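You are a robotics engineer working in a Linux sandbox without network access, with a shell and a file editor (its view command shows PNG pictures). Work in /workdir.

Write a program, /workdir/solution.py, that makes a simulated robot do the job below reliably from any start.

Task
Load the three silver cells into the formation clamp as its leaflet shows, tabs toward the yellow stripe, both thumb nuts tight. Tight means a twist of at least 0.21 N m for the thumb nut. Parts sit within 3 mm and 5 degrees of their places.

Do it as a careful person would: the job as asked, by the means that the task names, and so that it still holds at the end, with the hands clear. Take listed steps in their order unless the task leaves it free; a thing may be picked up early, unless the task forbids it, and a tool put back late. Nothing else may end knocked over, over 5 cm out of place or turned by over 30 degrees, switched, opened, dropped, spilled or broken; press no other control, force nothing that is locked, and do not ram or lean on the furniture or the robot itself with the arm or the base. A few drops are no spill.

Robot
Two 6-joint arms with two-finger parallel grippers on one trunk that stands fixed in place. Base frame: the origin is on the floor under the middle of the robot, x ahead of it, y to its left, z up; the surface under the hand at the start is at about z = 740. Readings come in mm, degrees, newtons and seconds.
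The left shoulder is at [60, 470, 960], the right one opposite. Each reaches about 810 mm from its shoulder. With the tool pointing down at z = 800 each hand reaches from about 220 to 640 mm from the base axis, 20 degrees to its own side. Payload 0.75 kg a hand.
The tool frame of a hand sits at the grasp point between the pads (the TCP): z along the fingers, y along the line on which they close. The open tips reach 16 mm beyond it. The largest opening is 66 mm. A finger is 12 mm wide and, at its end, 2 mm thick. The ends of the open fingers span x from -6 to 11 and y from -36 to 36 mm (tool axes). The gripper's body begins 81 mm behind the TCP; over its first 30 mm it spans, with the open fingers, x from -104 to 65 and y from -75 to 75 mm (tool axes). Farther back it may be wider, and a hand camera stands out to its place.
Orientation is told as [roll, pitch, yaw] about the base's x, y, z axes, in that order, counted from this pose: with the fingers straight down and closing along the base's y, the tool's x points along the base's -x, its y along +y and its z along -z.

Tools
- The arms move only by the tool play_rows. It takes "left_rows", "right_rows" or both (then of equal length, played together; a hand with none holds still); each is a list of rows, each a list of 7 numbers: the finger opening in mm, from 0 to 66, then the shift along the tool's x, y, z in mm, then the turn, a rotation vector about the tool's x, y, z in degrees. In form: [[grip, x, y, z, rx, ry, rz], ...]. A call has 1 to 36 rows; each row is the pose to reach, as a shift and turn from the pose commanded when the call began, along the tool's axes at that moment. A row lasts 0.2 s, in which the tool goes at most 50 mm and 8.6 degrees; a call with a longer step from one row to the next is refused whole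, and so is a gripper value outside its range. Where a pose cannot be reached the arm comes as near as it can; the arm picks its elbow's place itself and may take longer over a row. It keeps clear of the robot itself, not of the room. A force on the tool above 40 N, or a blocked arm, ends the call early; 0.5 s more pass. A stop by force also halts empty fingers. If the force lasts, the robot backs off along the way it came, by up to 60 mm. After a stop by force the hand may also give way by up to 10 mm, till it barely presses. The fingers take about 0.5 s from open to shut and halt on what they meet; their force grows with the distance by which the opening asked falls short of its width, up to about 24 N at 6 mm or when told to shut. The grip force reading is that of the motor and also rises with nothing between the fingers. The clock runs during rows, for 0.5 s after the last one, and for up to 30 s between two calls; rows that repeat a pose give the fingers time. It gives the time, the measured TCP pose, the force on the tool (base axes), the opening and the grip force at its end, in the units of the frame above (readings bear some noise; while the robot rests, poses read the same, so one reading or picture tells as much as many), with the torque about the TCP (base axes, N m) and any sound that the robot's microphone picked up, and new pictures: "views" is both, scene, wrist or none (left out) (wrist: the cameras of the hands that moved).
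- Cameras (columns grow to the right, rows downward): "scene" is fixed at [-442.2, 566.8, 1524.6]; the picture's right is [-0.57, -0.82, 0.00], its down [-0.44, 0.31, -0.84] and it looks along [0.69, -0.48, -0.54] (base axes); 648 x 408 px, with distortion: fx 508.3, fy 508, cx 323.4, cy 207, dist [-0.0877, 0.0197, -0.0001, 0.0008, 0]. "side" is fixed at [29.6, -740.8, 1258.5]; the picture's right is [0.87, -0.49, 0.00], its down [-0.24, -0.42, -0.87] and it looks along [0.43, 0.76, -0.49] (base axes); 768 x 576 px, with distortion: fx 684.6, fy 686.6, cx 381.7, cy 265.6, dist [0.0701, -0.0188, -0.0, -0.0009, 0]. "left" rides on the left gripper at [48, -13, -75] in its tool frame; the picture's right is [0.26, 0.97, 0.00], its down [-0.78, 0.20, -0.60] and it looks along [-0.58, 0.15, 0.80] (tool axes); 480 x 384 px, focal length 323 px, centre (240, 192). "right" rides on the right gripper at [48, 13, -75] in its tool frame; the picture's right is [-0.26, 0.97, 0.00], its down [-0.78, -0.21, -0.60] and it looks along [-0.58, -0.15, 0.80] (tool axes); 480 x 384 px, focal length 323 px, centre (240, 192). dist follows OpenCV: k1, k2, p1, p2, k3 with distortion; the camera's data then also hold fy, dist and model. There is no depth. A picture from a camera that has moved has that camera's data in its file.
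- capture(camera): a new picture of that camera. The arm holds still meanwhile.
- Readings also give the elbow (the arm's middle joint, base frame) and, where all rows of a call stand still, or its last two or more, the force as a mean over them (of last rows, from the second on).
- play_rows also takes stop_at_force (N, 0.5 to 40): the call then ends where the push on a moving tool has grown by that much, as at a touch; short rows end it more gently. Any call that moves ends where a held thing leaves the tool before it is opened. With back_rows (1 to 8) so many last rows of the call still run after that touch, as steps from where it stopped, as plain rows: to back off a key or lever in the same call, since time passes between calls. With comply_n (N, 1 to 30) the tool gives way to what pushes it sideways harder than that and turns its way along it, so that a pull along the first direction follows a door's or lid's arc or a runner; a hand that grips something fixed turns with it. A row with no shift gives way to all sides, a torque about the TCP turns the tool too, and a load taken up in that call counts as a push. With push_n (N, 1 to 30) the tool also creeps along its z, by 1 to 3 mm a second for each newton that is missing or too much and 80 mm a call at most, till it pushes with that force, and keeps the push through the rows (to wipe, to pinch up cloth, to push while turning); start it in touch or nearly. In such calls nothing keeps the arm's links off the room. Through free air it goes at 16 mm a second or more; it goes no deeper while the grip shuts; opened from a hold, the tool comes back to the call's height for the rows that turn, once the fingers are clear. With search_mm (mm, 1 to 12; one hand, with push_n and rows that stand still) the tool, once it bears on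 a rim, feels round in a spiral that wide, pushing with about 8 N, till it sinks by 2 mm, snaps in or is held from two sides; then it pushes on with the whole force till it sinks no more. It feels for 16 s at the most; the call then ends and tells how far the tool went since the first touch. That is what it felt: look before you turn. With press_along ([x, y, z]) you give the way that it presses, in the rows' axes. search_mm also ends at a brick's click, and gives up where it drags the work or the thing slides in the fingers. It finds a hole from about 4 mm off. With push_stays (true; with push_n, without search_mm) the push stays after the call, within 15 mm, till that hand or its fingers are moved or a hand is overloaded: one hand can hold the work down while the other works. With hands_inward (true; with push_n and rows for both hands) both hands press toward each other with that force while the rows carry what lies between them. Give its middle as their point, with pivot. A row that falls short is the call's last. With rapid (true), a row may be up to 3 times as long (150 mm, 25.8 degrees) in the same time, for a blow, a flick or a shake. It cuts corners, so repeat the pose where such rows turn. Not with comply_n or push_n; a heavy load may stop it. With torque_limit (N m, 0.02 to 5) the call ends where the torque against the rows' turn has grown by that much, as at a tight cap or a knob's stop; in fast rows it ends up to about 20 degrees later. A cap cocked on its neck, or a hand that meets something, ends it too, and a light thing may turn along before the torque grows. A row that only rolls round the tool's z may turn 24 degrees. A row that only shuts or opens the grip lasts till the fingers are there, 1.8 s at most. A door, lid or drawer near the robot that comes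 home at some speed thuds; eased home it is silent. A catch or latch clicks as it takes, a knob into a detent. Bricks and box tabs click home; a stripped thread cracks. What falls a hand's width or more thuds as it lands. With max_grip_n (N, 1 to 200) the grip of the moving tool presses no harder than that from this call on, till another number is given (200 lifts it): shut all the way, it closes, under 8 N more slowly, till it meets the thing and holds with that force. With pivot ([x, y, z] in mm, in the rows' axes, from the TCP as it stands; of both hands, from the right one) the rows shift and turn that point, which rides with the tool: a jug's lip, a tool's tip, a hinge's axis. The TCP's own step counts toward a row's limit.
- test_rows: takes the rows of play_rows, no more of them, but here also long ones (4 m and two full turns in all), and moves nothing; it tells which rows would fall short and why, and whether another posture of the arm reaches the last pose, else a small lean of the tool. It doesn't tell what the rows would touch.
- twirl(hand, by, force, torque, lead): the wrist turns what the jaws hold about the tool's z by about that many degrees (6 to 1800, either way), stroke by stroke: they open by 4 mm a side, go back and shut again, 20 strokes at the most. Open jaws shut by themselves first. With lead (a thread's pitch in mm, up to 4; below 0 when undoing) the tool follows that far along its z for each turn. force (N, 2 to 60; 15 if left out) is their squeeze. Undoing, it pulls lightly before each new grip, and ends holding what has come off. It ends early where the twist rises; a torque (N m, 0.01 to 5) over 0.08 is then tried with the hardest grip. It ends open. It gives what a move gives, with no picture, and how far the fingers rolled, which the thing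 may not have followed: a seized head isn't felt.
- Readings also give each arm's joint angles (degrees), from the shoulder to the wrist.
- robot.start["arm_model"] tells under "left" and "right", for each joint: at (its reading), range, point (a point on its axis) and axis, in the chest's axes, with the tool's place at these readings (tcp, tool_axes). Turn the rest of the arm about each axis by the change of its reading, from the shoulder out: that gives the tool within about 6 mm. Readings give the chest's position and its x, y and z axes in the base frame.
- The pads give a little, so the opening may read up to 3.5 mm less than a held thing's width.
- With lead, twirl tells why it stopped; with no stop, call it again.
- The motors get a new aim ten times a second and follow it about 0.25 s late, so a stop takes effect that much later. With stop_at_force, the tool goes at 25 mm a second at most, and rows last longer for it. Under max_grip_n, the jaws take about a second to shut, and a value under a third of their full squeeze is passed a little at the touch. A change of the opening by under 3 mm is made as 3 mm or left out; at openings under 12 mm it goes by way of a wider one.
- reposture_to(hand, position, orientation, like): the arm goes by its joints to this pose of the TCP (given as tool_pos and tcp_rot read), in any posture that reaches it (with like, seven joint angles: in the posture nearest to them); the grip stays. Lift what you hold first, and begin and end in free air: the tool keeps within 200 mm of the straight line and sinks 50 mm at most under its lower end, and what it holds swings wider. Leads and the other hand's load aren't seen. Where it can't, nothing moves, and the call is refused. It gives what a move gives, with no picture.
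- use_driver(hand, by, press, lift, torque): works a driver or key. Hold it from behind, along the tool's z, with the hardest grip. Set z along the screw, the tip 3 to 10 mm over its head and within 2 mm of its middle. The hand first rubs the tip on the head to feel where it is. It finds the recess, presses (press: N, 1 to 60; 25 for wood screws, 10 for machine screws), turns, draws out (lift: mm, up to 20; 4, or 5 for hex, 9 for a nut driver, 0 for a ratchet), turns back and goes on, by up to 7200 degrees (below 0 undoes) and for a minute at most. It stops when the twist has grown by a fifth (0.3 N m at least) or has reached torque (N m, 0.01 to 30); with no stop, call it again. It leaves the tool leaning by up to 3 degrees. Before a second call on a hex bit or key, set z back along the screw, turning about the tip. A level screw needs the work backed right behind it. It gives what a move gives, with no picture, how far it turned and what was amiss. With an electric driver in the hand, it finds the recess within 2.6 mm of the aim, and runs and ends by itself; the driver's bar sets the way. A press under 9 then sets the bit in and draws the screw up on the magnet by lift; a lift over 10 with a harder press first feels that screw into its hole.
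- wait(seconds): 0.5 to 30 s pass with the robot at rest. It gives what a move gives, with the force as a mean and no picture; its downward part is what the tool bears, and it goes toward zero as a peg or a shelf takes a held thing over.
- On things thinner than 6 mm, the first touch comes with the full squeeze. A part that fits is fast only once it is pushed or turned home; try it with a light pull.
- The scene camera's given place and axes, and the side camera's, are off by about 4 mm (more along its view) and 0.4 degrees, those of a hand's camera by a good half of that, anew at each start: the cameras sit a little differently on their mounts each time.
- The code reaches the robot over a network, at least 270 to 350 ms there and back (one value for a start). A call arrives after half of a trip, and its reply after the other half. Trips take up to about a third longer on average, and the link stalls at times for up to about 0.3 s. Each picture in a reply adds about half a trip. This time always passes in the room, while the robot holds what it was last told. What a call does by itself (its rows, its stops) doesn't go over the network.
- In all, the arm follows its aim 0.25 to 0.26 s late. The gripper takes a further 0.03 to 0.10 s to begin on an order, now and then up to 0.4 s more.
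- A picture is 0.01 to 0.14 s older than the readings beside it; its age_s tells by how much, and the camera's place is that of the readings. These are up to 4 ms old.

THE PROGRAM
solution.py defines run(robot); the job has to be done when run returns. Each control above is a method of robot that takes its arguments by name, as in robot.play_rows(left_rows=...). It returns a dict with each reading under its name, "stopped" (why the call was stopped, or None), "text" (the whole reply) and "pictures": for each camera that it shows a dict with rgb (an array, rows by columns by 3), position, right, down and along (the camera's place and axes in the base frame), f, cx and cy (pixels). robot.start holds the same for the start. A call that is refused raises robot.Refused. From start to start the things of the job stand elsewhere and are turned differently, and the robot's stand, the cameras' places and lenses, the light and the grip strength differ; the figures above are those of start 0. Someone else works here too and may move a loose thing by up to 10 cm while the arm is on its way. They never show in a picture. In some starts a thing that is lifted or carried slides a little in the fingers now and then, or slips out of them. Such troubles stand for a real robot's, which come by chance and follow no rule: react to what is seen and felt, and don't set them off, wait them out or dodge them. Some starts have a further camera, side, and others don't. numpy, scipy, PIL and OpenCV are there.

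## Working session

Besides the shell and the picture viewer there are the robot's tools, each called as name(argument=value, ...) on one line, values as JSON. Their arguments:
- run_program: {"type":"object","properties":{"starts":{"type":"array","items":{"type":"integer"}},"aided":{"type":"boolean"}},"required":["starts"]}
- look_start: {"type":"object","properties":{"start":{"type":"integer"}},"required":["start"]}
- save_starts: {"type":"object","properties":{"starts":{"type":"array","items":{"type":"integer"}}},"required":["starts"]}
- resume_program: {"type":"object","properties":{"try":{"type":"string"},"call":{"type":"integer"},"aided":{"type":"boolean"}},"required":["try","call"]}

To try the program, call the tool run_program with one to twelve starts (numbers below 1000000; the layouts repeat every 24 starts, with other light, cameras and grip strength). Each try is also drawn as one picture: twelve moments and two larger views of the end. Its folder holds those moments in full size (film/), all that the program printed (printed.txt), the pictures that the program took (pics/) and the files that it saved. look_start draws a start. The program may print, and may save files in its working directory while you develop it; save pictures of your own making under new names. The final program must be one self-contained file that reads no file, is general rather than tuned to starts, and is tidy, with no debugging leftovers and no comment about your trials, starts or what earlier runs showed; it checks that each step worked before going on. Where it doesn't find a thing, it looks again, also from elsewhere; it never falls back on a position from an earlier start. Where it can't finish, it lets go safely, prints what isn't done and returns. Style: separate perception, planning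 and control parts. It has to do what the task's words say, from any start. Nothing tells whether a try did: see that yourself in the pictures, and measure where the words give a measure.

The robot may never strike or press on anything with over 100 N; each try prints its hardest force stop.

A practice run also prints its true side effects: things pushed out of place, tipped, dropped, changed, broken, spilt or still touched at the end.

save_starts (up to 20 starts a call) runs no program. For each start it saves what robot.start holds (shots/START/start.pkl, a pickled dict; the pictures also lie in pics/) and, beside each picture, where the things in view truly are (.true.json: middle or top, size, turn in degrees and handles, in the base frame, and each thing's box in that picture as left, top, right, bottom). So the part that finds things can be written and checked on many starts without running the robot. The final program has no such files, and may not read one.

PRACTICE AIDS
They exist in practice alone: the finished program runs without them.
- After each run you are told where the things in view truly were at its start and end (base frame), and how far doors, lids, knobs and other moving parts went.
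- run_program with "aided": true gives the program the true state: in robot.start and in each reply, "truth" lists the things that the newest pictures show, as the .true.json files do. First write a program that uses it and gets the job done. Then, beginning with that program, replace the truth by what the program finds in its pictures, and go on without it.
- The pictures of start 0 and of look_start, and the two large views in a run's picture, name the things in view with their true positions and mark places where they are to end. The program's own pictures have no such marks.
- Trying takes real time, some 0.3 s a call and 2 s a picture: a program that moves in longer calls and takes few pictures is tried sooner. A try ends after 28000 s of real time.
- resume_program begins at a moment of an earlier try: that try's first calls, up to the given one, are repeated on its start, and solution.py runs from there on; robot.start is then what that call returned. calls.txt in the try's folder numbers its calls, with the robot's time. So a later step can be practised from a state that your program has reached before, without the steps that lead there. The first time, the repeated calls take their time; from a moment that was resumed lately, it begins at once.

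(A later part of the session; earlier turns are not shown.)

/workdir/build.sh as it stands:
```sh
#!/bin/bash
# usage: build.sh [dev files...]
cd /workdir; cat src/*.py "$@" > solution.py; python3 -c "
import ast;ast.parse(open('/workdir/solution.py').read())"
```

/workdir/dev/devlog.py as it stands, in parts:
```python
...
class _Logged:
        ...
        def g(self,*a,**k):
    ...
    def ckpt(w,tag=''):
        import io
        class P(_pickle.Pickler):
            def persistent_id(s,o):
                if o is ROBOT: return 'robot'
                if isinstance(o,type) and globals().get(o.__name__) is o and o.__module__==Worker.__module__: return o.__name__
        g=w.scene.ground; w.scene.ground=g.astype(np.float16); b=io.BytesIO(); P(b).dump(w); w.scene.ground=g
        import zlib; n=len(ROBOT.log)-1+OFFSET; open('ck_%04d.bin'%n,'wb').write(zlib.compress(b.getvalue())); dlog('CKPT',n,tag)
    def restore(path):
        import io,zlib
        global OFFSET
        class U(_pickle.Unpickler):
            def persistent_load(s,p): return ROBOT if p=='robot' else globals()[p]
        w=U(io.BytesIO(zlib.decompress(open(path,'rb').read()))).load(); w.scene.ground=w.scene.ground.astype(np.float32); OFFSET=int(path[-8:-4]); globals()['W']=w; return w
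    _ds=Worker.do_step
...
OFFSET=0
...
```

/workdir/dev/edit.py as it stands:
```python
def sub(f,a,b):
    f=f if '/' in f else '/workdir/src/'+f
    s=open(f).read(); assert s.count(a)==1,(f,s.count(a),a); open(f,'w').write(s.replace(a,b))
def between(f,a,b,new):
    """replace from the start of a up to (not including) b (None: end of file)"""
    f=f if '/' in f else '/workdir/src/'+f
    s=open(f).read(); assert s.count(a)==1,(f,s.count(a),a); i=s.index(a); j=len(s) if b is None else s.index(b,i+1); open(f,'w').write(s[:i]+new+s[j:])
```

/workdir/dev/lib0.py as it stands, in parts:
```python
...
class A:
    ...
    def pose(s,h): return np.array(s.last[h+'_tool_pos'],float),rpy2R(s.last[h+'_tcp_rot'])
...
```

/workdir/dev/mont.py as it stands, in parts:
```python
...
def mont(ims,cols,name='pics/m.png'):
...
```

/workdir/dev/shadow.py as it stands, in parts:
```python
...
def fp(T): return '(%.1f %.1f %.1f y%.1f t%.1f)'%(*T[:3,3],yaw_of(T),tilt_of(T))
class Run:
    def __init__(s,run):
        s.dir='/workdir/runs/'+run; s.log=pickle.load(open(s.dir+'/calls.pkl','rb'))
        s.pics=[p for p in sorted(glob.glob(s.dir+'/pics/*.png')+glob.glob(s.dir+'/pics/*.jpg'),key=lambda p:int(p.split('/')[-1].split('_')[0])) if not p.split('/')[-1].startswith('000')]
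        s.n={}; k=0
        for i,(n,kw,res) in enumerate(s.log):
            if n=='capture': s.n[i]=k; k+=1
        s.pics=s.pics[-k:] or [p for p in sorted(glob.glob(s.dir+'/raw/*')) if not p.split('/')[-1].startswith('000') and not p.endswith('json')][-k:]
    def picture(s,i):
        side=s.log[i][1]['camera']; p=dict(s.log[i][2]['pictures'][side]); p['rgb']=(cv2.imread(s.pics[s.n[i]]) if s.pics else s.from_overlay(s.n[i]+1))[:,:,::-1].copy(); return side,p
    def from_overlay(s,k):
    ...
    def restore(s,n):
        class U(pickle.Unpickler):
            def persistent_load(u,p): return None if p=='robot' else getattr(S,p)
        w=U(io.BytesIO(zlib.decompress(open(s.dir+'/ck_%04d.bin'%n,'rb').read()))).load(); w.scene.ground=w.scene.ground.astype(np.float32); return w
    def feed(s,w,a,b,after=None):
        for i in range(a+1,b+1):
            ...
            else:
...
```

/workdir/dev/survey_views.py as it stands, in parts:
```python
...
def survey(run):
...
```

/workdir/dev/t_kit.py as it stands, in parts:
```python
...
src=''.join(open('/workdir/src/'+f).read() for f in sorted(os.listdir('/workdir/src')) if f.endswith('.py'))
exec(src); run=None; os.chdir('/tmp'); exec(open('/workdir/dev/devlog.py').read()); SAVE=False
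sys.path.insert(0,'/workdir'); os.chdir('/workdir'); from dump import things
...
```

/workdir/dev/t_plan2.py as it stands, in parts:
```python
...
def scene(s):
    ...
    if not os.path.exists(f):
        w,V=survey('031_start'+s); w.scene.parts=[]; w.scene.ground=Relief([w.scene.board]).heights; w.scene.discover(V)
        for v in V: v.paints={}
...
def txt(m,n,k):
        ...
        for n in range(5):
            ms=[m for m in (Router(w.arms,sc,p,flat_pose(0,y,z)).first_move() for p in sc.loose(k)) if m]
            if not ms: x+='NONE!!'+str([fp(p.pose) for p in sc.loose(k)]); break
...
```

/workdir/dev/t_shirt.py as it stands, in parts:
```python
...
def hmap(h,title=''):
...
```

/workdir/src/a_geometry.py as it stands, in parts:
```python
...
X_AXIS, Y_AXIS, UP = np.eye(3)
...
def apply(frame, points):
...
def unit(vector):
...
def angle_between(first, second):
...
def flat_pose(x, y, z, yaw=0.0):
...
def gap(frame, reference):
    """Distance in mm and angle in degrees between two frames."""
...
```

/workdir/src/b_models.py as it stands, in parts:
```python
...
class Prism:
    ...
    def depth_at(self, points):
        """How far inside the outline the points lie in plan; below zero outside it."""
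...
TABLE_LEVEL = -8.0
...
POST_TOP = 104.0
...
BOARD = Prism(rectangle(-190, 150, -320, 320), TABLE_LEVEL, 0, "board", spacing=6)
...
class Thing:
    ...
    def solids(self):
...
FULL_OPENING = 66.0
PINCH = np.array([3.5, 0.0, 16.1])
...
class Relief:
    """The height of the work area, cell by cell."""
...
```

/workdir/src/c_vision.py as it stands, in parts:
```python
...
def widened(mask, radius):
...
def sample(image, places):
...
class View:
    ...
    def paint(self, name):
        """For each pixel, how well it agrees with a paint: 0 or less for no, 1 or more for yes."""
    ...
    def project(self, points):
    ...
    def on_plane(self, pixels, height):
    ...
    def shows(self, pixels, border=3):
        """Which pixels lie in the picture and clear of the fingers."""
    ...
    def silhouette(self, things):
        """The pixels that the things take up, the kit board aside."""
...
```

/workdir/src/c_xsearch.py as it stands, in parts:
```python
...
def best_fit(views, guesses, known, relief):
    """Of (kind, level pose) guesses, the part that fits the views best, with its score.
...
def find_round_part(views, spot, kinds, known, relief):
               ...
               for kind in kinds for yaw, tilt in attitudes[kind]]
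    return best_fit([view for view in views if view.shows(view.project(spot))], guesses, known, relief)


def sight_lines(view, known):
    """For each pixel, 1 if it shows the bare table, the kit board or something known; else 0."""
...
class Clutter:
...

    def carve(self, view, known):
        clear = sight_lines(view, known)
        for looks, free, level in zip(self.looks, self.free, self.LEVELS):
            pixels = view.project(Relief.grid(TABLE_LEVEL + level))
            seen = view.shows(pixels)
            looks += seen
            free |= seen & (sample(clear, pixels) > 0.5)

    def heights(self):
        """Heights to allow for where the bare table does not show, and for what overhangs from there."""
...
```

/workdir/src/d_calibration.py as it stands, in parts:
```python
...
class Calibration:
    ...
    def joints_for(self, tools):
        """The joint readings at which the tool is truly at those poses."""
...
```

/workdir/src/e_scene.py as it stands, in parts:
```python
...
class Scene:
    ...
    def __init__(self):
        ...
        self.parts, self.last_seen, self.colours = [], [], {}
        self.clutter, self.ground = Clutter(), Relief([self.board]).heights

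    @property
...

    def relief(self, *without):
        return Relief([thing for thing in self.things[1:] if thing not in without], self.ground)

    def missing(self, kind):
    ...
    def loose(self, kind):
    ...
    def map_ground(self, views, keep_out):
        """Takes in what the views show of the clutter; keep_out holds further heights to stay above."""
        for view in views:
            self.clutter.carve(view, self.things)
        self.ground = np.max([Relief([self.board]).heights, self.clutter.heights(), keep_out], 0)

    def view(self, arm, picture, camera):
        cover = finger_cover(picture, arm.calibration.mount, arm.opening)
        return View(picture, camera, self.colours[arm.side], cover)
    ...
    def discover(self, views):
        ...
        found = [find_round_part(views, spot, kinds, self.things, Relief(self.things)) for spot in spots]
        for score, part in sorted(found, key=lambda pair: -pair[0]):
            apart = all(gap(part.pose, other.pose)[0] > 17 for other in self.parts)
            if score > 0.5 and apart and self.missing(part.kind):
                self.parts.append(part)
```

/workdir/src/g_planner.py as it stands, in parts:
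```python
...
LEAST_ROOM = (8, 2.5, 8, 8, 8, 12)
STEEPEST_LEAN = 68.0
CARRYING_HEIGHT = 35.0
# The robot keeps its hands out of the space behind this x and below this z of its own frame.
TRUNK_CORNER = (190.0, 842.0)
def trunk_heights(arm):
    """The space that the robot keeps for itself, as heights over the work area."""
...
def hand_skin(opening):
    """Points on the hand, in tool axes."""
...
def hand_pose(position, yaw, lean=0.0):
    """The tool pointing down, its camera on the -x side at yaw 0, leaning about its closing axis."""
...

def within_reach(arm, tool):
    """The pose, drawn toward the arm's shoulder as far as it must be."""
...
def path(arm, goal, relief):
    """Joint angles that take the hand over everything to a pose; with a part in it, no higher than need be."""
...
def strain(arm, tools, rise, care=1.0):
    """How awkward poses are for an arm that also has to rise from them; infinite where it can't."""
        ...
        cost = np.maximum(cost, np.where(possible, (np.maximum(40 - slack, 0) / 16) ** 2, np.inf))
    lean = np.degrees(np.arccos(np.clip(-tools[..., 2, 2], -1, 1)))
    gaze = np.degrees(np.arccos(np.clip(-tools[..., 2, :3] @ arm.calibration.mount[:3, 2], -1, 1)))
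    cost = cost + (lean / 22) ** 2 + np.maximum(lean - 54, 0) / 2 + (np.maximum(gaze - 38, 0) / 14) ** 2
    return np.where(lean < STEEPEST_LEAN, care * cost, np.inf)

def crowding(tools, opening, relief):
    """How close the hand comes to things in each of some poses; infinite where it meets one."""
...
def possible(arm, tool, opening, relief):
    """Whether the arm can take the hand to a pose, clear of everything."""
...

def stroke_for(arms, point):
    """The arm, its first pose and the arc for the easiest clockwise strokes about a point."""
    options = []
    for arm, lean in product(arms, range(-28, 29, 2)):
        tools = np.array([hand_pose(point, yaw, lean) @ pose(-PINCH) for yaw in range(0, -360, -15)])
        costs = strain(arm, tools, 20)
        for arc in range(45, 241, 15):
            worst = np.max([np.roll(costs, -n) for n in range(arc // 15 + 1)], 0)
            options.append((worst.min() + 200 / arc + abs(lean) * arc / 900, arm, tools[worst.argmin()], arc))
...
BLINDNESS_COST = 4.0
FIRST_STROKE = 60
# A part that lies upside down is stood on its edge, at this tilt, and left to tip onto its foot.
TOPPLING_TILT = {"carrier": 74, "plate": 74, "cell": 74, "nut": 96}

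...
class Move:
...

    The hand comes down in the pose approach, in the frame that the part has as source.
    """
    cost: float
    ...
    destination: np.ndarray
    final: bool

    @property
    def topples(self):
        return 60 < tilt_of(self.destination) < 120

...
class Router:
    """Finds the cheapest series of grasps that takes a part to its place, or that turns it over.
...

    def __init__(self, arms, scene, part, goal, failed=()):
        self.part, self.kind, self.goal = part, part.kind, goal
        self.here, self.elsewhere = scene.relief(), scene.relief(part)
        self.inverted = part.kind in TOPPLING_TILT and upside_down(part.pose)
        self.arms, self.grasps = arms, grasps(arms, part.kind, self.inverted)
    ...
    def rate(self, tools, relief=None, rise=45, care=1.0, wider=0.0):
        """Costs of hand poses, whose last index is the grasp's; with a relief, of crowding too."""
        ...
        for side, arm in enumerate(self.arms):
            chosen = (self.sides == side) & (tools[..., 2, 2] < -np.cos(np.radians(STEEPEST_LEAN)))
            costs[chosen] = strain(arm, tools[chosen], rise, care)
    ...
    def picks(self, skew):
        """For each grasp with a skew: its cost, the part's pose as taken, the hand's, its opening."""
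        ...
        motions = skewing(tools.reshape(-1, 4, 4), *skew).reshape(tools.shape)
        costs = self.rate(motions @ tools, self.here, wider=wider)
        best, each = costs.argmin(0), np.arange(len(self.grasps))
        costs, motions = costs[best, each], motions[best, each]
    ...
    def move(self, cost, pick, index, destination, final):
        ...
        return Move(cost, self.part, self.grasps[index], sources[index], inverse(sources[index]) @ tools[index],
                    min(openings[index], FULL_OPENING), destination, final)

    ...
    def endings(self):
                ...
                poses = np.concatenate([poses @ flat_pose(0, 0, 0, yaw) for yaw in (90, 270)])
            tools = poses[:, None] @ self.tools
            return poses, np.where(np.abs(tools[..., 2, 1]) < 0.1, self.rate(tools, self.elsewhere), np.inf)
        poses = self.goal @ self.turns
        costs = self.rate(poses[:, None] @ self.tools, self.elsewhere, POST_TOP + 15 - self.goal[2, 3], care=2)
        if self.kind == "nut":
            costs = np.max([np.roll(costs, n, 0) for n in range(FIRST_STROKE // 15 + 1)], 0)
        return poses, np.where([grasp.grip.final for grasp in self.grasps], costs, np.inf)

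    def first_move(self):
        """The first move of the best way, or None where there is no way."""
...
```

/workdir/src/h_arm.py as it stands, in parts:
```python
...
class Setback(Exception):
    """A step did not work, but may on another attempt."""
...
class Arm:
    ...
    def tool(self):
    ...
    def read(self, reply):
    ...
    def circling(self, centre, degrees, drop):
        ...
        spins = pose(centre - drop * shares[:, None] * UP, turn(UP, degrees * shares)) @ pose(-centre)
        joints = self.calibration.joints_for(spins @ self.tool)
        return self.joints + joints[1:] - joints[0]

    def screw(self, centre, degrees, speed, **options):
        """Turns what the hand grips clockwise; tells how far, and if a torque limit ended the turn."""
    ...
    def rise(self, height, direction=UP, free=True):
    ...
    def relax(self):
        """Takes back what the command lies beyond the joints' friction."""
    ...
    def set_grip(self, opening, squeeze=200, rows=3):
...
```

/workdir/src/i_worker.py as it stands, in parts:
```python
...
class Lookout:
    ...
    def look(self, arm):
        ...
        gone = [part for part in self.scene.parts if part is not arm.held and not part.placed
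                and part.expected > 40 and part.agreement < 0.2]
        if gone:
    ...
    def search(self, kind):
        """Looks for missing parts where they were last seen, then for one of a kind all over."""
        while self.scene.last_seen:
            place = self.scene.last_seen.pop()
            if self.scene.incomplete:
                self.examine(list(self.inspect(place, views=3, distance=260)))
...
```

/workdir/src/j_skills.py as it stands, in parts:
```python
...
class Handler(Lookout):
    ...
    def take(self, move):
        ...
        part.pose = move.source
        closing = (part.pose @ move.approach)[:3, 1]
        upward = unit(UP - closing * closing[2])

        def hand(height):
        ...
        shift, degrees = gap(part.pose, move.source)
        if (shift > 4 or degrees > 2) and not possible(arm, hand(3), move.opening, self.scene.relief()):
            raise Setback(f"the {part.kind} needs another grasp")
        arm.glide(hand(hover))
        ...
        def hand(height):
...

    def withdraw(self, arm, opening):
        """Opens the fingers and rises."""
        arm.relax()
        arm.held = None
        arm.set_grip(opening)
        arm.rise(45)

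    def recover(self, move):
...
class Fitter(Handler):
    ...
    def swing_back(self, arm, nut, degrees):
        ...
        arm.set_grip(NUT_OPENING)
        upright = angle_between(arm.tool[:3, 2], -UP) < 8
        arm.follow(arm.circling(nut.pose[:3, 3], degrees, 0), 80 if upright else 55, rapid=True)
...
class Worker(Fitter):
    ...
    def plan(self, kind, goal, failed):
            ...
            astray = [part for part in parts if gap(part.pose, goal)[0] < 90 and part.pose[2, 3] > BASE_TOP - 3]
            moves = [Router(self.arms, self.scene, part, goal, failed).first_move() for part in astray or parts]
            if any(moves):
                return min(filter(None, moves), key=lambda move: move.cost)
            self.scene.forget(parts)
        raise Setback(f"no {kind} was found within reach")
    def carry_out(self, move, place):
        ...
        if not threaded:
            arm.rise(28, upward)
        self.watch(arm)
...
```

```bash
cd /workdir && mkdir -p bak/s8 && cp src/*.py bak/s8/ && python3 - <<'E'
import sys; sys.path.insert(0,'dev')
from edit import *
between('c_xsearch.py','def sight_lines(view, known):',None,'''def table_depths(view):
    """For each pixel, how far inside the kit board's outline its ray meets the table's level."""
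    pixels = np.indices(view.covered.shape)[::-1].transpose(1, 2, 0)
    return BOARD.depth_at(view.on_plane(pixels, TABLE_LEVEL))


def table_tint(views):
    """The table's colour, from the strip of it that runs round the kit board."""
    strips = [~view.covered & (np.abs(table_depths(view) + 18) < 12) for view in views]
    return np.median(np.vstack([np.c_[view.red[strip], view.blue[strip]] for view, strip in zip(views, strips)]), 0)


def sight_lines(view, known, table):
    """For each pixel, 1 if it shows the bare table, the kit board or something known; else 0."""
    tint = np.dstack([view.red, view.blue])
    clear = (table_depths(view) > -12) & (np.linalg.norm(tint, axis=2) < 0.2) | widened(view.silhouette(known), 3)
    clear |= np.linalg.norm(tint - table, axis=2) < 0.2
    return ~widened(~clear, 1)


class Clutter:
    """What lies beside the kit and is no part of it: the space that no view has seen through."""
    LEVELS = np.r_[0, 30:100:10]

    def __init__(self):
        self.looks = np.zeros((len(self.LEVELS), *Relief.SIZE), np.int16)
        self.free, self.table = self.looks > 0, None

    def carve(self, views, known):
        if self.table is None:
            self.table = table_tint(views)
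        for view in views:
            clear = sight_lines(view, known, self.table)
            for looks, free, level in zip(self.looks, self.free, self.LEVELS):
                pixels = view.project(Relief.grid(TABLE_LEVEL + level))
                seen = view.shows(pixels)
                looks += seen
                free |= seen & (sample(clear, pixels) > 0.5)

    def tiers(self):
        """Heights to allow for where the bare table does not show, with the overhangs up to each level."""
        grid = Relief.grid(TABLE_LEVEL)
        bare = (BOARD.depth_at(grid) > -6) | (grid[..., 0] < BOARD.outline[:, 0].min()) | self.free[0]
        foreign = widened(~widened(bare, 6), 6)
        inward = cv2.distanceTransform(foreign.astype(np.uint8), cv2.DIST_L2, 5) * Relief.GRAIN
        beyond = grid[..., 0] - BOARD.outline[:, 0].max()
        tiers = [np.minimum(1.5 * inward, np.where(beyond > 50, 270, 100))]
        around = widened(foreign & (beyond < 0), 25)
        for looks, free, level in zip(self.looks[1:], self.free[1:], self.LEVELS[1:]):
            hull = around & (looks >= 2) & ~free
            tiers.append(np.maximum(tiers[-1], (level + 8) * widened(~widened(~hull, 4), 6)))
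        return TABLE_LEVEL + np.array(tiers, np.float32)


class Undercut:
    """Like a relief, but a point may lie under what overhangs it."""
    HEADROOM = 8.0

    def __init__(self, things, tiers):
        self.reliefs = [Relief(things, ground) for ground in tiers]

    def under(self, points, radius=0):
        tier = np.searchsorted(TABLE_LEVEL + Clutter.LEVELS[:-1] - self.HEADROOM, points[..., 2])
        return np.choose(tier, [relief.under(points, radius) for relief in self.reliefs])


''')
sub('c_xsearch.py','''    return best_fit([view for view in views if view.shows(view.project(spot))], guesses, known, relief)
''','''    views = [view for view in views if view.shows(view.project(spot))]
    return best_fit(views, guesses, known, relief) if views else (0, None)
''')
sub('e_scene.py','''        self.clutter, self.ground = Clutter(), Relief([self.board]).heights
''','''        self.clutter, self.tiers = Clutter(), Relief([self.board]).heights[None]
''')
sub('e_scene.py','''    def relief(self, *without):
        return Relief([thing for thing in self.things[1:] if thing not in without], self.ground)
''','''    def relief(self, without=None, undercut=False):
        things = [thing for thing in self.things[1:] if thing is not without]
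        return Undercut(things, self.tiers) if undercut else Relief(things, self.tiers[-1])

    def screened(self, part, view):
        """Whether clutter may stand between a part and the camera."""
        line = np.linspace(part.pose[:3, 3] + 20 * UP, view.camera[:3, 3], 60)
        return (Relief([], self.tiers[-1]).under(line, 10) > line[:, 2]).any()
''')
between('e_scene.py','        for view in views:\n            self.clutter.carve','\n    def view(','''        self.clutter.carve(views, self.things)
        self.tiers = np.maximum(self.clutter.tiers(), np.maximum(Relief([self.board]).heights, keep_out))
''')
sub('e_scene.py','''        for score, part in sorted(found, key=lambda pair: -pair[0]):
            apart = all(gap(part.pose, other.pose)[0] > 17 for other in self.parts)
            if score > 0.5 and apart and self.missing(part.kind):
                self.parts.append(part)
''','''        for _, part in sorted((pair for pair in found if pair[0] > 0.5), key=lambda pair: -pair[0]):
            if self.missing(part.kind) and all(gap(part.pose, other.pose)[0] > 17 for other in self.parts):
                self.parts.append(part)
''')
sub('i_worker.py','''                and part.expected > 40 and part.agreement < 0.2]''','''                and part.expected > 40 and part.agreement < 0.2 and not self.scene.screened(part, view)]''')
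sub('i_worker.py','''        while self.scene.last_seen:
            place = self.scene.last_seen.pop()
            if self.scene.incomplete:''','''        places, self.scene.last_seen = self.scene.last_seen, []
        for place in reversed(places):
            if self.scene.incomplete:''')
# planner
sub('g_planner.py','''def stroke_for(arms, point):''','''def flips(arm, tools):
    """Which poses, in a ring of them along the first index, a joint would have to jump to from the one before."""
    joints = arm.calibration.joints_for(tools)
    return np.abs(joints - np.roll(joints, 1, 0)).max(-1) > 45


def way_out(tool, slanted):
    """The line, per mm of height, on which a hand comes to a part and leaves it: flat under an overhang."""
    if slanted:
        return UP - 1.3 * unit(tool[..., :3, 2] * (1, 1, 0))
    return unit(UP - tool[..., :3, 1] * tool[..., 2:3, 1])


def stroke_for(arms, point):''')
sub('g_planner.py','''        costs = strain(arm, tools, 20)
''','''        costs = strain(arm, tools, 20)
        costs[flips(arm, tools) & np.roll(costs < np.inf, 1)] = np.inf
''')
sub('g_planner.py','''    for arm, lean in product(arms, range(-28, 29, 2)):''','''    for arm, lean in product(arms, range(-STROKE_LEAN, STROKE_LEAN + 1, 2)):''')
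sub('g_planner.py','''STEEPEST_LEAN = 68.0
''','''STEEPEST_LEAN = 68.0
STROKE_LEAN = 28
''')
sub('g_planner.py','''    The hand comes down in the pose approach, in the frame that the part has as source.
''','''    The hand comes down in the pose approach, in the frame that the part has as source;
    it comes slanted where something overhangs the part.
''')
sub('g_planner.py','''    final: bool

    @property
    def topples''','''    final: bool
    slanted: bool

    @property
    def topples''')
sub('g_planner.py','''    def __init__(self, arms, scene, part, goal, failed=()):
        self.part, self.kind, self.goal = part, part.kind, goal
        self.here, self.elsewhere = scene.relief(), scene.relief(part)
''','''    def __init__(self, arms, scene, part, goal, failed=(), slanted=False):
        self.part, self.kind, self.goal, self.slanted = part, part.kind, goal, slanted
        self.here, self.elsewhere = scene.relief(undercut=slanted), scene.relief(part)
''')
sub('g_planner.py','''        costs = self.rate(motions @ tools, self.here, wider=wider)
''','''        hands = motions @ tools
        costs = self.rate(hands, self.here, wider=wider)
        if self.slanted:
            costs += self.rate(pose(LIFT * way_out(hands, True)) @ hands, self.elsewhere, care=0, wider=wider)
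''')
sub('g_planner.py','''FIRST_STROKE = 60
''','''FIRST_STROKE = 60
LIFT = 28.0
''')
sub('g_planner.py','''min(openings[index], FULL_OPENING), destination, final)''','''min(openings[index], FULL_OPENING), destination, final, self.slanted)''')
sub('g_planner.py','''        costs = self.rate(poses[:, None] @ self.tools, self.elsewhere, POST_TOP + 15 - self.goal[2, 3], care=2)
        if self.kind == "nut":
            costs = np.max''','''        tools = poses[:, None] @ self.tools
        costs = self.rate(tools, self.elsewhere, POST_TOP + 15 - self.goal[2, 3], care=2)
        if self.kind == "nut":
            costs += np.maximum(lean_of(tools) - STROKE_LEAN, 0) / 2
            for side, arm in enumerate(self.arms):
                costs[flips(arm, tools) & np.roll(costs < np.inf, 1, 0) & (self.sides == side)] = np.inf
            costs = np.max''')
sub('g_planner.py','''    lean = np.degrees(np.arccos(np.clip(-tools[..., 2, 2], -1, 1)))
''','''    lean = lean_of(tools)
''')
sub('g_planner.py','''def within_reach(arm, tool):''','''def lean_of(tools):
    return np.degrees(np.arccos(np.clip(-tools[..., 2, 2], -1, 1)))


def within_reach(arm, tool):''')
sub('g_planner.py','''(self.sides == side) & (tools[..., 2, 2] < -np.cos(np.radians(STEEPEST_LEAN)))''','''(self.sides == side) & (lean_of(tools) < STEEPEST_LEAN)''')
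sub('g_planner.py','''    return np.where(lean < STEEPEST_LEAN, care * cost, np.inf)''','''    return np.where(lean < STEEPEST_LEAN, care * cost, np.inf)''')
sub('h_arm.py','''        joints = self.calibration.joints_for(spins @ self.tool)
''','''        joints = self.calibration.joints_for(spins @ self.tool)
        if np.abs(np.diff(joints, axis=0)).max() > 90:
            raise Setback(f"the {self.side} wrist does not turn so far")
''')
sub('j_skills.py','''        closing = (part.pose @ move.approach)[:3, 1]
        upward = unit(UP - closing * closing[2])
''','''        upward = way_out(part.pose @ move.approach, move.slanted)
''')
sub('j_skills.py','''        if (shift > 4 or degrees > 2) and not possible(arm, hand(3), move.opening, self.scene.relief()):
''','''        if ((shift > 4 or degrees > 2)
                and not possible(arm, hand(3), move.opening, self.scene.relief(undercut=move.slanted))):
''')
sub('j_skills.py','''    def withdraw(self, arm, opening):
        """Opens the fingers and rises."""
        arm.relax()
        arm.held = None
        arm.set_grip(opening)
        arm.rise(45)
''','''    def withdraw(self, arm, opening):
        """Opens the fingers and rises, aslant if they are under an overhang."""
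        arm.relax()
        arm.held = None
        arm.set_grip(opening)
        arm.rise(45, way_out(arm.tool, True) if self.scene.overhangs(apply(arm.tool, PINCH)) else UP)
''')
sub('e_scene.py','''    def screened(self, part, view):
        """Whether clutter may stand between a part and the camera."""
        line = np.linspace(part.pose[:3, 3] + 20 * UP, view.camera[:3, 3], 60)
        return (Relief([], self.tiers[-1]).under(line, 10) > line[:, 2]).any()
''','''    def overhangs(self, points):
        """Whether clutter rises close beside or over any of the points."""
        return (Relief([], self.tiers[-1]).under(points, 10) > points[..., 2] + 20).any()

    def screened(self, part, view):
        """Whether clutter may stand between a part and the camera."""
        return self.overhangs(np.linspace(part.pose[:3, 3], view.camera[:3, 3] - 20 * UP, 60))
''')
sub('j_skills.py','''            arm.rise(28, upward)''','''            arm.rise(LIFT, upward)''')
sub('j_skills.py','''            moves = [Router(self.arms, self.scene, part, goal, failed).first_move() for part in astray or parts]
            if any(moves):
                return min(filter(None, moves), key=lambda move: move.cost)
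''','''            for slanted in (False, True):
                moves = [Router(self.arms, self.scene, part, goal, failed, slanted).first_move()
                         for part in astray or parts]
                if any(moves):
                    return min(filter(None, moves), key=lambda move: move.cost)
''')
sub('j_skills.py','''angle_between(arm.tool[:3, 2], -UP) < 8''','''lean_of(arm.tool) < 8''')
# dev tools
sub('/workdir/dev/devlog.py',"g=w.scene.ground; w.scene.ground=g.astype(np.float16); b=io.BytesIO(); P(b).dump(w); w.scene.ground=g","g=w.scene.tiers; w.scene.tiers=g.astype(np.float16); b=io.BytesIO(); P(b).dump(w); w.scene.tiers=g")
sub('/workdir/dev/devlog.py',"w.scene.ground=w.scene.ground.astype(np.float32); OFFSET","upgrade(w); OFFSET")
sub('/workdir/dev/devlog.py',"    def restore(path):","""    def upgrade(w):
        sc=w.scene
        if hasattr(sc,'tiers'): sc.tiers=sc.tiers.astype(np.float32); return
        sc.clutter.table=None; sc.tiers=np.maximum(sc.clutter.tiers(),np.maximum(Relief([sc.board]).heights,trunk_heights(w.arms[0])))
    def restore(path):""")
sub('/workdir/dev/shadow.py',"w.scene.ground=w.scene.ground.astype(np.float32); return w","upgrade(w); return w")
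sub('/workdir/dev/shadow.py',"class Run:","""def upgrade(w):
    sc=w.scene
    if hasattr(sc,'tiers'): sc.tiers=sc.tiers.astype(np.float32); return
    if not hasattr(sc,'clutter') or not hasattr(sc.clutter,'looks'): sc.clutter=Clutter(); sc.tiers=Relief([sc.board]).heights[None]; return
    sc.clutter.table=None; sc.tiers=np.maximum(sc.clutter.tiers(),np.maximum(Relief([sc.board]).heights,trunk_heights(w.arms[0])))
class Run:""")
sub('/workdir/dev/t_plan2.py',"w.scene.ground=Relief([w.scene.board]).heights; ","")
sub('/workdir/dev/t_plan2.py',"ms=[m for m in (Router(w.arms,sc,p,flat_pose(0,y,z)).first_move() for p in sc.loose(k)) if m]","ms=[m for m in (Router(w.arms,sc,p,flat_pose(0,y,z)).first_move() for p in sc.loose(k)) if m] or [m for m in (Router(w.arms,sc,p,flat_pose(0,y,z),(),True).first_move() for p in sc.loose(k)) if m]")
E
grep -n "care" src/*.py; ./build.sh
```

```text
src/g_planner.py:92:def strain(arm, tools, rise, care=1.0):
src/g_planner.py:103:    return np.where(lean < STEEPEST_LEAN, care * cost, np.inf)
src/g_planner.py:306:    def rate(self, tools, relief=None, rise=45, care=1.0, wider=0.0):
src/g_planner.py:311:            costs[chosen] = strain(arm, tools[chosen], rise, care)
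src/g_planner.py:331:            costs += self.rate(pose(LIFT * way_out(hands, True)) @ hands, self.elsewhere, care=0, wider=wider)
src/g_planner.py:384:        costs = self.rate(tools, self.elsewhere, POST_TOP + 15 - self.goal[2, 3], care=2)
```

```bash
cd /workdir && sed -i 's/self.elsewhere, care=0, wider=wider)/self.elsewhere, care=0.1, wider=wider)/' src/g_planner.py && ./build.sh && cat > dev/t_slant.py <<'E'
import sys,time; sys.path.insert(0,'/workdir/dev')
from shadow import *
from t_plan2 import txt
for run,n in (('034_start50',374),('034_start48',287)):
    R=Run(run); w=R.restore(n); sc=w.scene; p=sc.loose('spring')[0]
    for sl in (False,True):
        t=time.time(); m=Router(w.arms,sc,p,flat_pose(0,-70,59.5),(),sl).first_move()
        print(run,sl,'%.0fs'%(time.time()-t),m and (txt(m,0,'spring'),m.final,fp(m.destination),(m.source@m.approach)[:3,:3].round(2).tolist(),way_out(m.source@m.approach,sl)))
    for p in sc.loose('nut'):
        m=Router(w.arms,sc,p,flat_pose(0,-70,99)).first_move(); print(fp(p.pose),m and (txt(m,0,'nut'),m.final))
R=Run('034_start56'); n=[int(f[-8:-4]) for f in sorted(glob.glob(R.dir+'/ck_*'))]
for k in n[9:]:
    w=R.restore(k)
    for p in w.scene.loose('nut'):
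        m=Router(w.arms,w.scene,p,flat_pose(0,-70,99)).first_move(); print(k,fp(p.pose),m and (txt(m,0,'nut'),m.final))
E
python3 dev/t_slant.py
```

```text
034_start50 False 1s None
034_start50 True 5s ('[8]R32', True, '(0.0 -70.0 59.5 y90.0 t0.0)', [[0.69, -0.58, 0.43], [-0.49, -0.81, -0.31], [0.53, -0.0, -0.85]], array([-1.06,  0.76,  1.  ]))
(-29.1 -278.2 -0.2 y-58.0 t0.1) ('[0]R0', True)
(129.1 -267.9 -0.1 y-6.4 t0.0) ('[0]R0', True)
034_start48 False 1s None
034_start48 True 5s None
(144.4 -257.3 -0.0 y-8.1 t0.0) ('[0]R8', True)
(34.4 -323.9 -7.5 y-71.0 t36.9) ('[11]R17>28s24', False)
410 (97.1 -309.0 -0.1 y-60.1 t0.0) ('[0]R4', True)
434 (97.1 -309.0 -0.1 y-60.1 t0.0) ('[0]R4', True)
```

```bash
cd /workdir && cat > dev/t_slant2.py <<'E'
import sys,time; sys.path.insert(0,'/workdir/dev')
from shadow import *
from t_plan2 import txt
from t_shirt import hmap
R=Run('034_start48'); w=R.restore(287); sc=w.scene; p=sc.loose('spring')[0]
from survey_views import survey
_,V0=survey('034_start48'); sc.clutter=Clutter(); sc.map_ground(V0,trunk_heights(w.arms[0])); print(sc.clutter.table)
def show():
    r=Router(w.arms,sc,p,flat_pose(0,-70,59.5),(),True); c=r.picks((0,0,0))[0]
    print([(g.arm.side[0],int(round(lean_of(g.tool))),round(x,1)) for g,x in zip(r.grasps,c) if x<99]); m=r.first_move()
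    print(m and (txt(m,0,'spring'),m.final,fp(m.destination),(m.source@m.approach)[:3,:3].round(2).tolist(),way_out(m.source@m.approach,True)))
show(); ims=[hmap(sc.tiers[k],str(k)) for k in (1,4,7)]
V=[]; R.feed(w,287,295,lambda i,a,v:V.append(v)); p.pose=flat_pose(-82.9,-387,-8.6); sc.map_ground(V,trunk_heights(w.arms[0])); show()
ims+=[hmap(sc.tiers[k],str(k)) for k in (1,4,7)]
from mont import mont; mont([i[60:400,250:] for i in ims],3,'/workdir/pics/m.png')
E
python3 dev/t_slant2.py
```

```text
[-0.28  0.27]
[]
None
[]
('[16]R44>32s12', False, '(-60.0 -225.0 0.0 y90.0 t0.0)', [[0.62, -0.5, 0.6], [-0.36, -0.87, -0.35], [0.69, -0.0, -0.72]], array([-1.13,  0.65,  1.  ]))
```

View /workdir/pics/m.png

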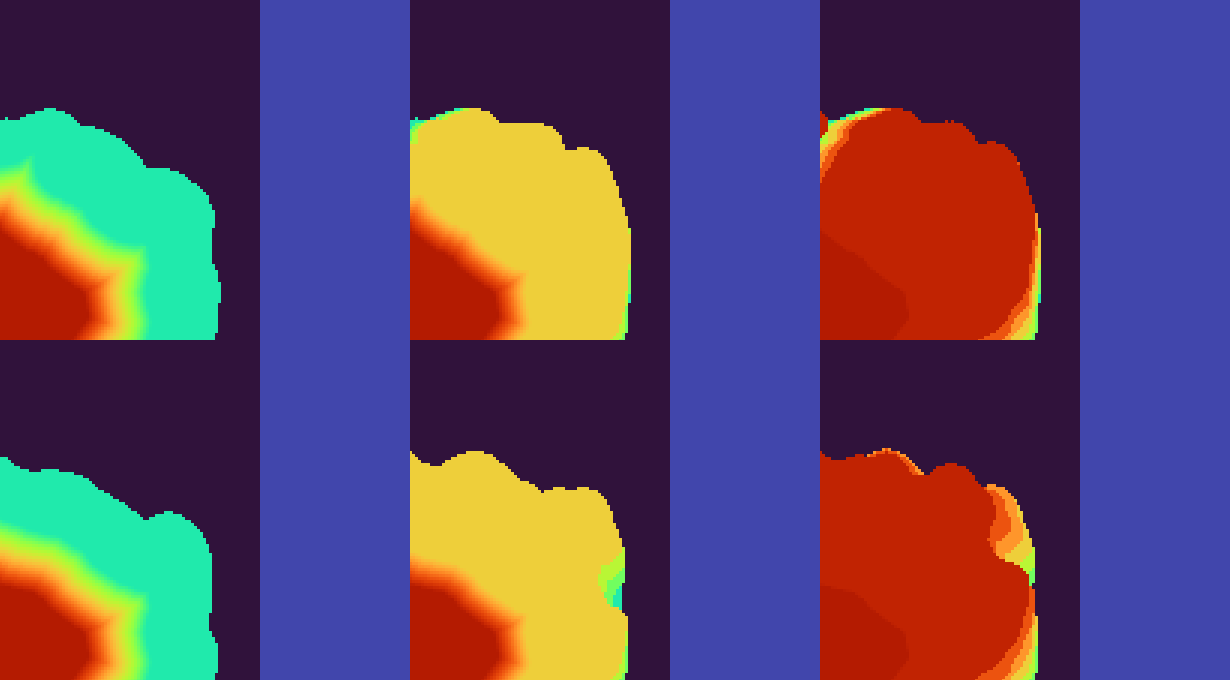

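```bash
cd /workdir && python3 - <<'E'
import sys; sys.path.insert(0,'dev')
from edit import *
between('c_xsearch.py','def sight_lines(view, known, table):','class Clutter','''def sight_lines(view, known, table):
    """For each pixel, 1 if it shows the bare table, the kit board or one of the known things; else 0."""
    tint = np.dstack([view.red, view.blue])
    clear = (table_depths(view) > -12) & (np.linalg.norm(tint, axis=2) < 0.2)
    clear |= np.linalg.norm(tint - table, axis=2) < 0.2
    for thing in known:
        shape = view.silhouette([thing])
        clear |= widened(shape, 3) & widened(shape & (view.paint(thing.solids[0].paint) > 0.5), 8)
    return ~widened(~clear, 1)


''')
between('c_xsearch.py','    def carve(self, views, known):','    def tiers','''    def carve(self, view, known):
        clear = sight_lines(view, known, self.table)
        for looks, free, level in zip(self.looks, self.free, self.LEVELS):
            pixels = view.project(Relief.grid(TABLE_LEVEL + level))
            seen = view.shows(pixels)
            looks += seen
            free |= seen & (sample(clear, pixels) > 0.5)

''')
sub('e_scene.py','''        self.clutter.carve(views, self.things)
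''','''        if self.clutter.table is None:
            self.clutter.table = table_tint(views)
        for view in views:
            self.clutter.carve(view, [thing for thing in self.things[1:] if not self.screened(thing, view)])
''')
E
./build.sh; cat >> dev/t_slant2.py <<'E'
arm=w.arms[0]; here=sc.relief(undercut=True); el=sc.relief(p)
for sign in (1,-1):
  for lean in (24,32,40,48,56,64):
    row=''
    for yaw in range(-105,46,15):
        T=p.pose@hand_pose((0,0,14),yaw+(0 if sign>0 else 180),lean*sign)@pose(5*UP-PINCH); T=T[None]
        s=strain(arm,T,45)[0]; c=crowding(T,31.5,here)[0]; o=pose(28*way_out(T,True))@T; s2=strain(arm,o,45)[0]; c2=crowding(o,31.5,el)[0]
        row+=' %4.0f/%3.0f/%3.0f/%3.0f'%(s,c,s2,c2)
    print(sign,lean,row.replace('inf',' x '), arm.calibration.joints_for(p.pose@hand_pose((0,0,14),-30+(0 if sign>0 else 180),lean*sign)).round())
E
python3 dev/t_slant2.py
```

```text
[-0.28  0.27]
[]
None
[]
('[16]R44>32s12', False, '(-60.0 -225.0 0.0 y90.0 t0.0)', [[0.62, -0.5, 0.6], [-0.36, -0.87, -0.35], [0.69, -0.0, -0.72]], array([-1.13,  0.65,  1.  ]))
1 24     1/ x /  1/ x     1/ x /  1/ x     1/ x /  1/ x     1/ x /  1/ x     1/ x /  1/ x     1/ x /  1/ x     1/ x /  1/ x     1/ x /  1/ x     1/ x /  1/ x     1/ x /  1/ x     1/ x /  1/ x  [ -0.  36. 106.  19.  60.  20.]
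1 32     2/ x /  2/ x     2/ x /  2/ x     2/ x /  2/ x     2/ x /  2/ x     2/ x /  2/ x     2/ x /  2/ x     2/ x /  2/ x     2/ x /  2/ x     2/ x /  2/ x     2/ x /  2/ x     2/ x /  2/ x  [ -2.  40. 100.  21.  69.  18.]
1 40     3/ x /  3/ x     3/ x /  3/ x     3/ x /  3/ x     3/ x /  3/ x     3/ x /  3/ x     3/ x /  3/ x     3/ x /  3/ x     3/ x /  3/ x     3/ x /  3/ x     3/ x /  3/ x     3/ x /  3/ x  [-3. 45. 94. 23. 78. 16.]
1 48     5/ x /  5/ x     5/ x /  5/ x     5/ x /  5/ x     5/ x /  5/ x     5/ x /  5/ x     5/ x /  5/ x     5/ x /  5/ x     5/ x /  5/ x     5/ x /  5/ x     5/ x /  5/ x     5/ x /  5/ x  [-4. 50. 88. 25. 87. 16.]
1 56     7/ x /  7/ x     7/ x /  7/ x     7/ x /  7/ x     7/ x /  7/ x     7/ x /  7/ x     7/ x /  7/ x     7/ x /  7/ x     7/ x / x / x     7/ x / x / x     7/ x /  7/ x     7/ x /  7/ x  [-5. 55. 82. 26. 95. 16.]
1 64    13/ x / 13/ x    13/ x / 13/ x    13/ x / 13/ x    13/ x / 13/ x    13/ x / 13/ x    13/ x / 13/ x    13/ x / x / x    13/ x / x / x    x / x / x / x    13/ x / x / x    13/ x / x / x  [ -6.  60.  76.  28. 104.  16.]
-1 24     4/ x /  4/ x     4/ x /  4/ x     4/ x /  4/ x     4/ x /  4/ x     4/ x /  4/ x     4/ x /  4/ x    x / x / x / x    x / x / x / x    x / x / x / x    x / x / x / x     4/ x /  4/ x  [   0.   36.  106.   19.   60. -160.]
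-1 32     7/ x /  7/ x     7/ x /  7/ x     7/ x /  7/ x     7/ x /  7/ x     7/ x /  7/ x     7/ x /  7/ x    x / x / x / x    x / x / x / x    x / x / x / x    x / x / x / x     7/ x /  7/ x  [  -2.   40.  100.   21.   69. -162.]
-1 40    11/ x / 11/ x    11/ x / 11/ x    11/ x / 11/ x    11/ x / 11/ x    11/ x / 11/ x    11/ x / 11/ x    x / x / x / x    x / x / x / x    x / x / x / x    x / x / x / x    11/ x / 11/ x  [  -3.   45.   94.   23.   78. -163.]
-1 48    15/ x / 15/ x    15/ x / 15/ x    15/ x / 15/ x    15/ x / 15/ x    15/ x / 15/ x    x / x / 15/ x    x / x / x / x    x / x / x / x    x / x / x / x    x / x / x / x    15/ x / 15/ x  [  -4.   50.   88.   25.   87. -164.]
-1 56    22/ x / 22/ x    22/ x / 22/ x    22/ x / 22/ x    22/ x / 22/ x    22/ x / 22/ x    x / x / 22/ x    x / x / x / x    x / x / x / x    x / x / x / x    x / x / x / x    22/ x / 22/ x  [  -5.   55.   82.   26.   95. -164.]
-1 64    x / x / 33/ x    33/ x / 33/ x    33/ x / 33/ x    33/ x / 33/ x    33/ x / 33/ x    x / x / 33/ x    x / x / x / x    x / x / x / x    x / x / x / x    x / x / x / x    33/ x / x / x  [  -6.   60.   76.   28.  104. -164.]
```

View /workdir/pics/m.png

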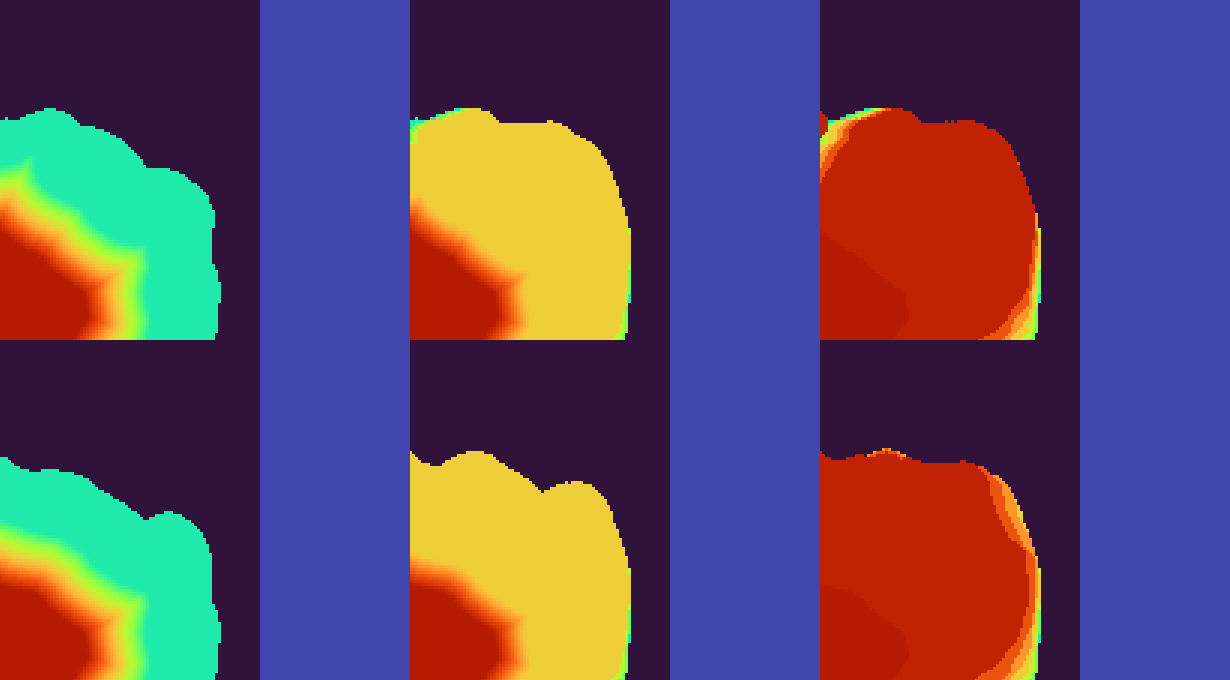

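```bash
cd /workdir && python3 - <<'E'
src=open('dev/t_slant2.py').read().split('arm=w.arms[0]')[0]
exec(src)
here=sc.relief(undercut=True); el=sc.relief(p); skin=hand_skin(31.5); margin = np.clip(0.2 * (PINCH[2] - skin[:, 2]) - 4, -4, 5)
for lean in (40,48,56):
    T=p.pose@hand_pose((0,0,14),-30,lean)@pose(5*UP-PINCH)
    for rel,TT in ((here,T),(el,pose(28*way_out(T,True))@T)):
        P=apply(TT,skin); u=rel.under(P,2); bad=P[:,2]-margin<u
        print(lean,bad.sum(),np.c_[skin,P,u][bad][::max(1,bad.sum()//4)].round().tolist())
E
```

```text
[-0.28  0.27]
[]
None
[]
('[16]R44>32s12', False, '(-60.0 -225.0 0.0 y90.0 t0.0)', [[0.62, -0.5, 0.6], [-0.36, -0.87, -0.35], [0.69, -0.0, -0.72]], array([-1.13,  0.65,  1.  ]))
40 725 [[-11.0, -64.0, -110.0, -38.0, -487.0, 89.0, 90.0], [20.0, -19.0, -72.0, -57.0, -424.0, 80.0, 90.0], [-54.0, -24.0, -120.0, 16.0, -472.0, 69.0, 92.0], [0.0, -36.0, -24.0, -79.0, -431.0, 30.0, 50.0], [15.0, 25.0, -15.0, -63.0, -369.0, 33.0, 50.0]]
40 459 [[-11.0, -64.0, -80.0, -23.0, -495.0, 94.0, 90.0], [-89.0, 24.0, -92.0, 79.0, -453.0, 53.0, 90.0], [18.0, -39.0, -32.0, -56.0, -448.0, 75.0, 90.0], [18.0, 21.0, -36.0, -25.0, -397.0, 79.0, 90.0], [-13.0, 25.0, -15.0, -13.0, -398.0, 43.0, 90.0]]
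48 851 [[-11.0, -64.0, -110.0, -29.0, -492.0, 76.0, 90.0], [20.0, -19.0, -97.0, -33.0, -438.0, 90.0, 90.0], [-9.0, -24.0, -130.0, 3.0, -464.0, 91.0, 92.0], [21.0, -21.0, -39.0, -71.0, -418.0, 52.0, 70.0], [-13.0, 25.0, -15.0, -44.0, -380.0, 11.0, 30.0]]
48 604 [[-11.0, -64.0, -80.0, -16.0, -499.0, 84.0, 92.0], [-87.0, -24.0, -111.0, 68.0, -502.0, 48.0, 90.0], [27.0, -22.0, -50.0, -37.0, -439.0, 92.0, 90.0], [-23.0, 33.0, -72.0, 34.0, -416.0, 69.0, 90.0]]
56 963 [[-11.0, -64.0, -110.0, -21.0, -497.0, 61.0, 91.0], [20.0, -19.0, -97.0, -23.0, -444.0, 80.0, 90.0], [-60.0, 4.0, -130.0, 51.0, -459.0, 32.0, 92.0], [27.0, -22.0, -50.0, -61.0, -425.0, 59.0, 80.0], [-13.0, 25.0, -15.0, -43.0, -381.0, 7.0, 30.0]]
56 739 [[-11.0, -64.0, -110.0, 11.0, -515.0, 89.0, 92.0], [-75.0, -24.0, -121.0, 69.0, -503.0, 42.0, 90.0], [-30.0, -7.0, -115.0, 52.0, -473.0, 76.0, 92.0], [14.0, -24.0, -11.0, -53.0, -432.0, 54.0, 90.0], [-13.0, 25.0, -15.0, -12.0, -399.0, 35.0, 90.0]]
```

```bash
cd /workdir && sed -i 's/(0 if sign>0 else 180)/(180 if sign>0 else 0)/g' dev/t_slant2.py && python3 dev/t_slant2.py | tail -12
```

```text
1 24     1/ x /  1/ x     1/ x /  1/ x     1/ x /  1/  0    1/ x /  1/  0    1/ x /  1/  0    1/ x /  1/  0   x / x / x /  0   x / x / x /  0   x / x / x /  2   x / x / x / x     1/ x /  1/ x  [ 17.  23. 135. -68.  18. -64.]
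1 32     2/ x /  2/ x     2/ x /  2/ x     2/ x /  2/  0    2/ x /  2/  0    2/ x /  2/  0    2/ x /  2/  0    2/ x /  2/  0   x / x / x /  2   x / x / x /  2    2/ x /  2/ x     2/ x /  2/ x  [ 21.  25. 138. -93.  24. -36.]
1 40     3/ x /  3/ x     3/ x /  3/ x     3/ x /  3/  0    3/ x /  3/  0    3/ x /  3/  0    3/ x /  3/  0    3/  2/  3/ x     3/ x /  3/ x    x / x / x / x     3/ x /  3/ x     3/ x /  3/ x  [  25.   28.  140. -104.   34.  -20.]
1 48     5/ x /  5/ x     5/ x /  5/ x     5/ x /  5/  0    5/ x /  5/  0    5/ x /  5/  0    5/ x /  5/  0    5/ x /  5/ x     5/ x /  5/ x    x / x / x / x     5/ x /  5/ x     5/ x /  5/ x  [  29.   32.  141. -109.   44.  -10.]
1 56     7/ x /  7/ x     7/ x /  7/ x     7/ x /  7/ x     7/ x /  7/ x     7/ x /  7/  2    7/ x /  7/  2    7/ x /  7/ x     7/ x /  7/ x    x / x / x / x     7/ x /  7/ x     7/ x /  7/ x  [  33.   37.  141. -110.   54.   -4.]
1 64    13/ x / 13/ x    13/ x / 13/ x    13/ x / 13/ x    13/ x / 13/ x    13/ x / 13/ x    13/ x / 13/ x    13/ x / 13/ x    13/ x / 13/ x    x / x / x / x    13/ x / 13/ x    13/ x / 13/ x  [  36.   43.  140. -109.   64.    1.]
-1 24     4/ x /  4/ x     4/ x /  4/ x     4/ x /  4/  2    4/ x /  4/  0    4/ x /  4/  0    4/ x /  4/  0   x / x / x /  0   x / x / x /  0   x / x / x /  8   x / x / x / x     4/ x /  4/ x  [ 17.  23. 135. -68.  18. 116.]
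-1 32     7/ x /  7/ x     7/ x /  7/ x     7/ x /  7/  0    7/ x /  7/  0    7/ x /  7/  0    7/ x /  7/  0    7/ x /  7/  0   x / x / x /  0   x / x / x /  2    7/ x /  7/ x     7/ x /  7/ x  [ 21.  24. 138. -93.  24. 144.]
-1 40    11/ x / 11/ x    11/ x / 11/ x    11/ x / 11/  0   11/ x / 11/  0   11/ x / 11/  0   11/ x / 11/  0   x /  8/ 11/  0   x / x / x /  0   x / x / x /  0   x / x / x / x    11/ x / 11/ x  [  25.   27.  140. -105.   33.  160.]
-1 48    15/ x / 15/ x    15/ x / 15/ x    15/ x / 15/  0   15/ x / 15/  0   15/ x / 15/  0   x / x / 15/  0   x /  2/ x /  0   x / x / x /  0   x / x / x /  0   x / x / x / x    x / x / x / x  [  29.   31.  141. -109.   44.  170.]
-1 56    22/ x / 22/ x    22/ x / 22/ x    22/ x / 22/  0   22/ x / 22/  0   x / x / 22/  0   x / x / x /  0   x /  1/ x /  0   x /  2/ x /  0   x / x / x /  0   x / x / x / x    x / x / x / x  [  33.   37.  141. -111.   54.  177.]
-1 64    33/ x / 33/ x    33/ x / 33/ x    33/ x / 33/  0   33/ x / 33/  0   x / x / x /  0   x / x / x / x    x / x / x / x    x / x / x / x    x / x / x / x    x / x / x / x    x / x / x / x  [  36.   43.  140. -110.   64. -178.]
```

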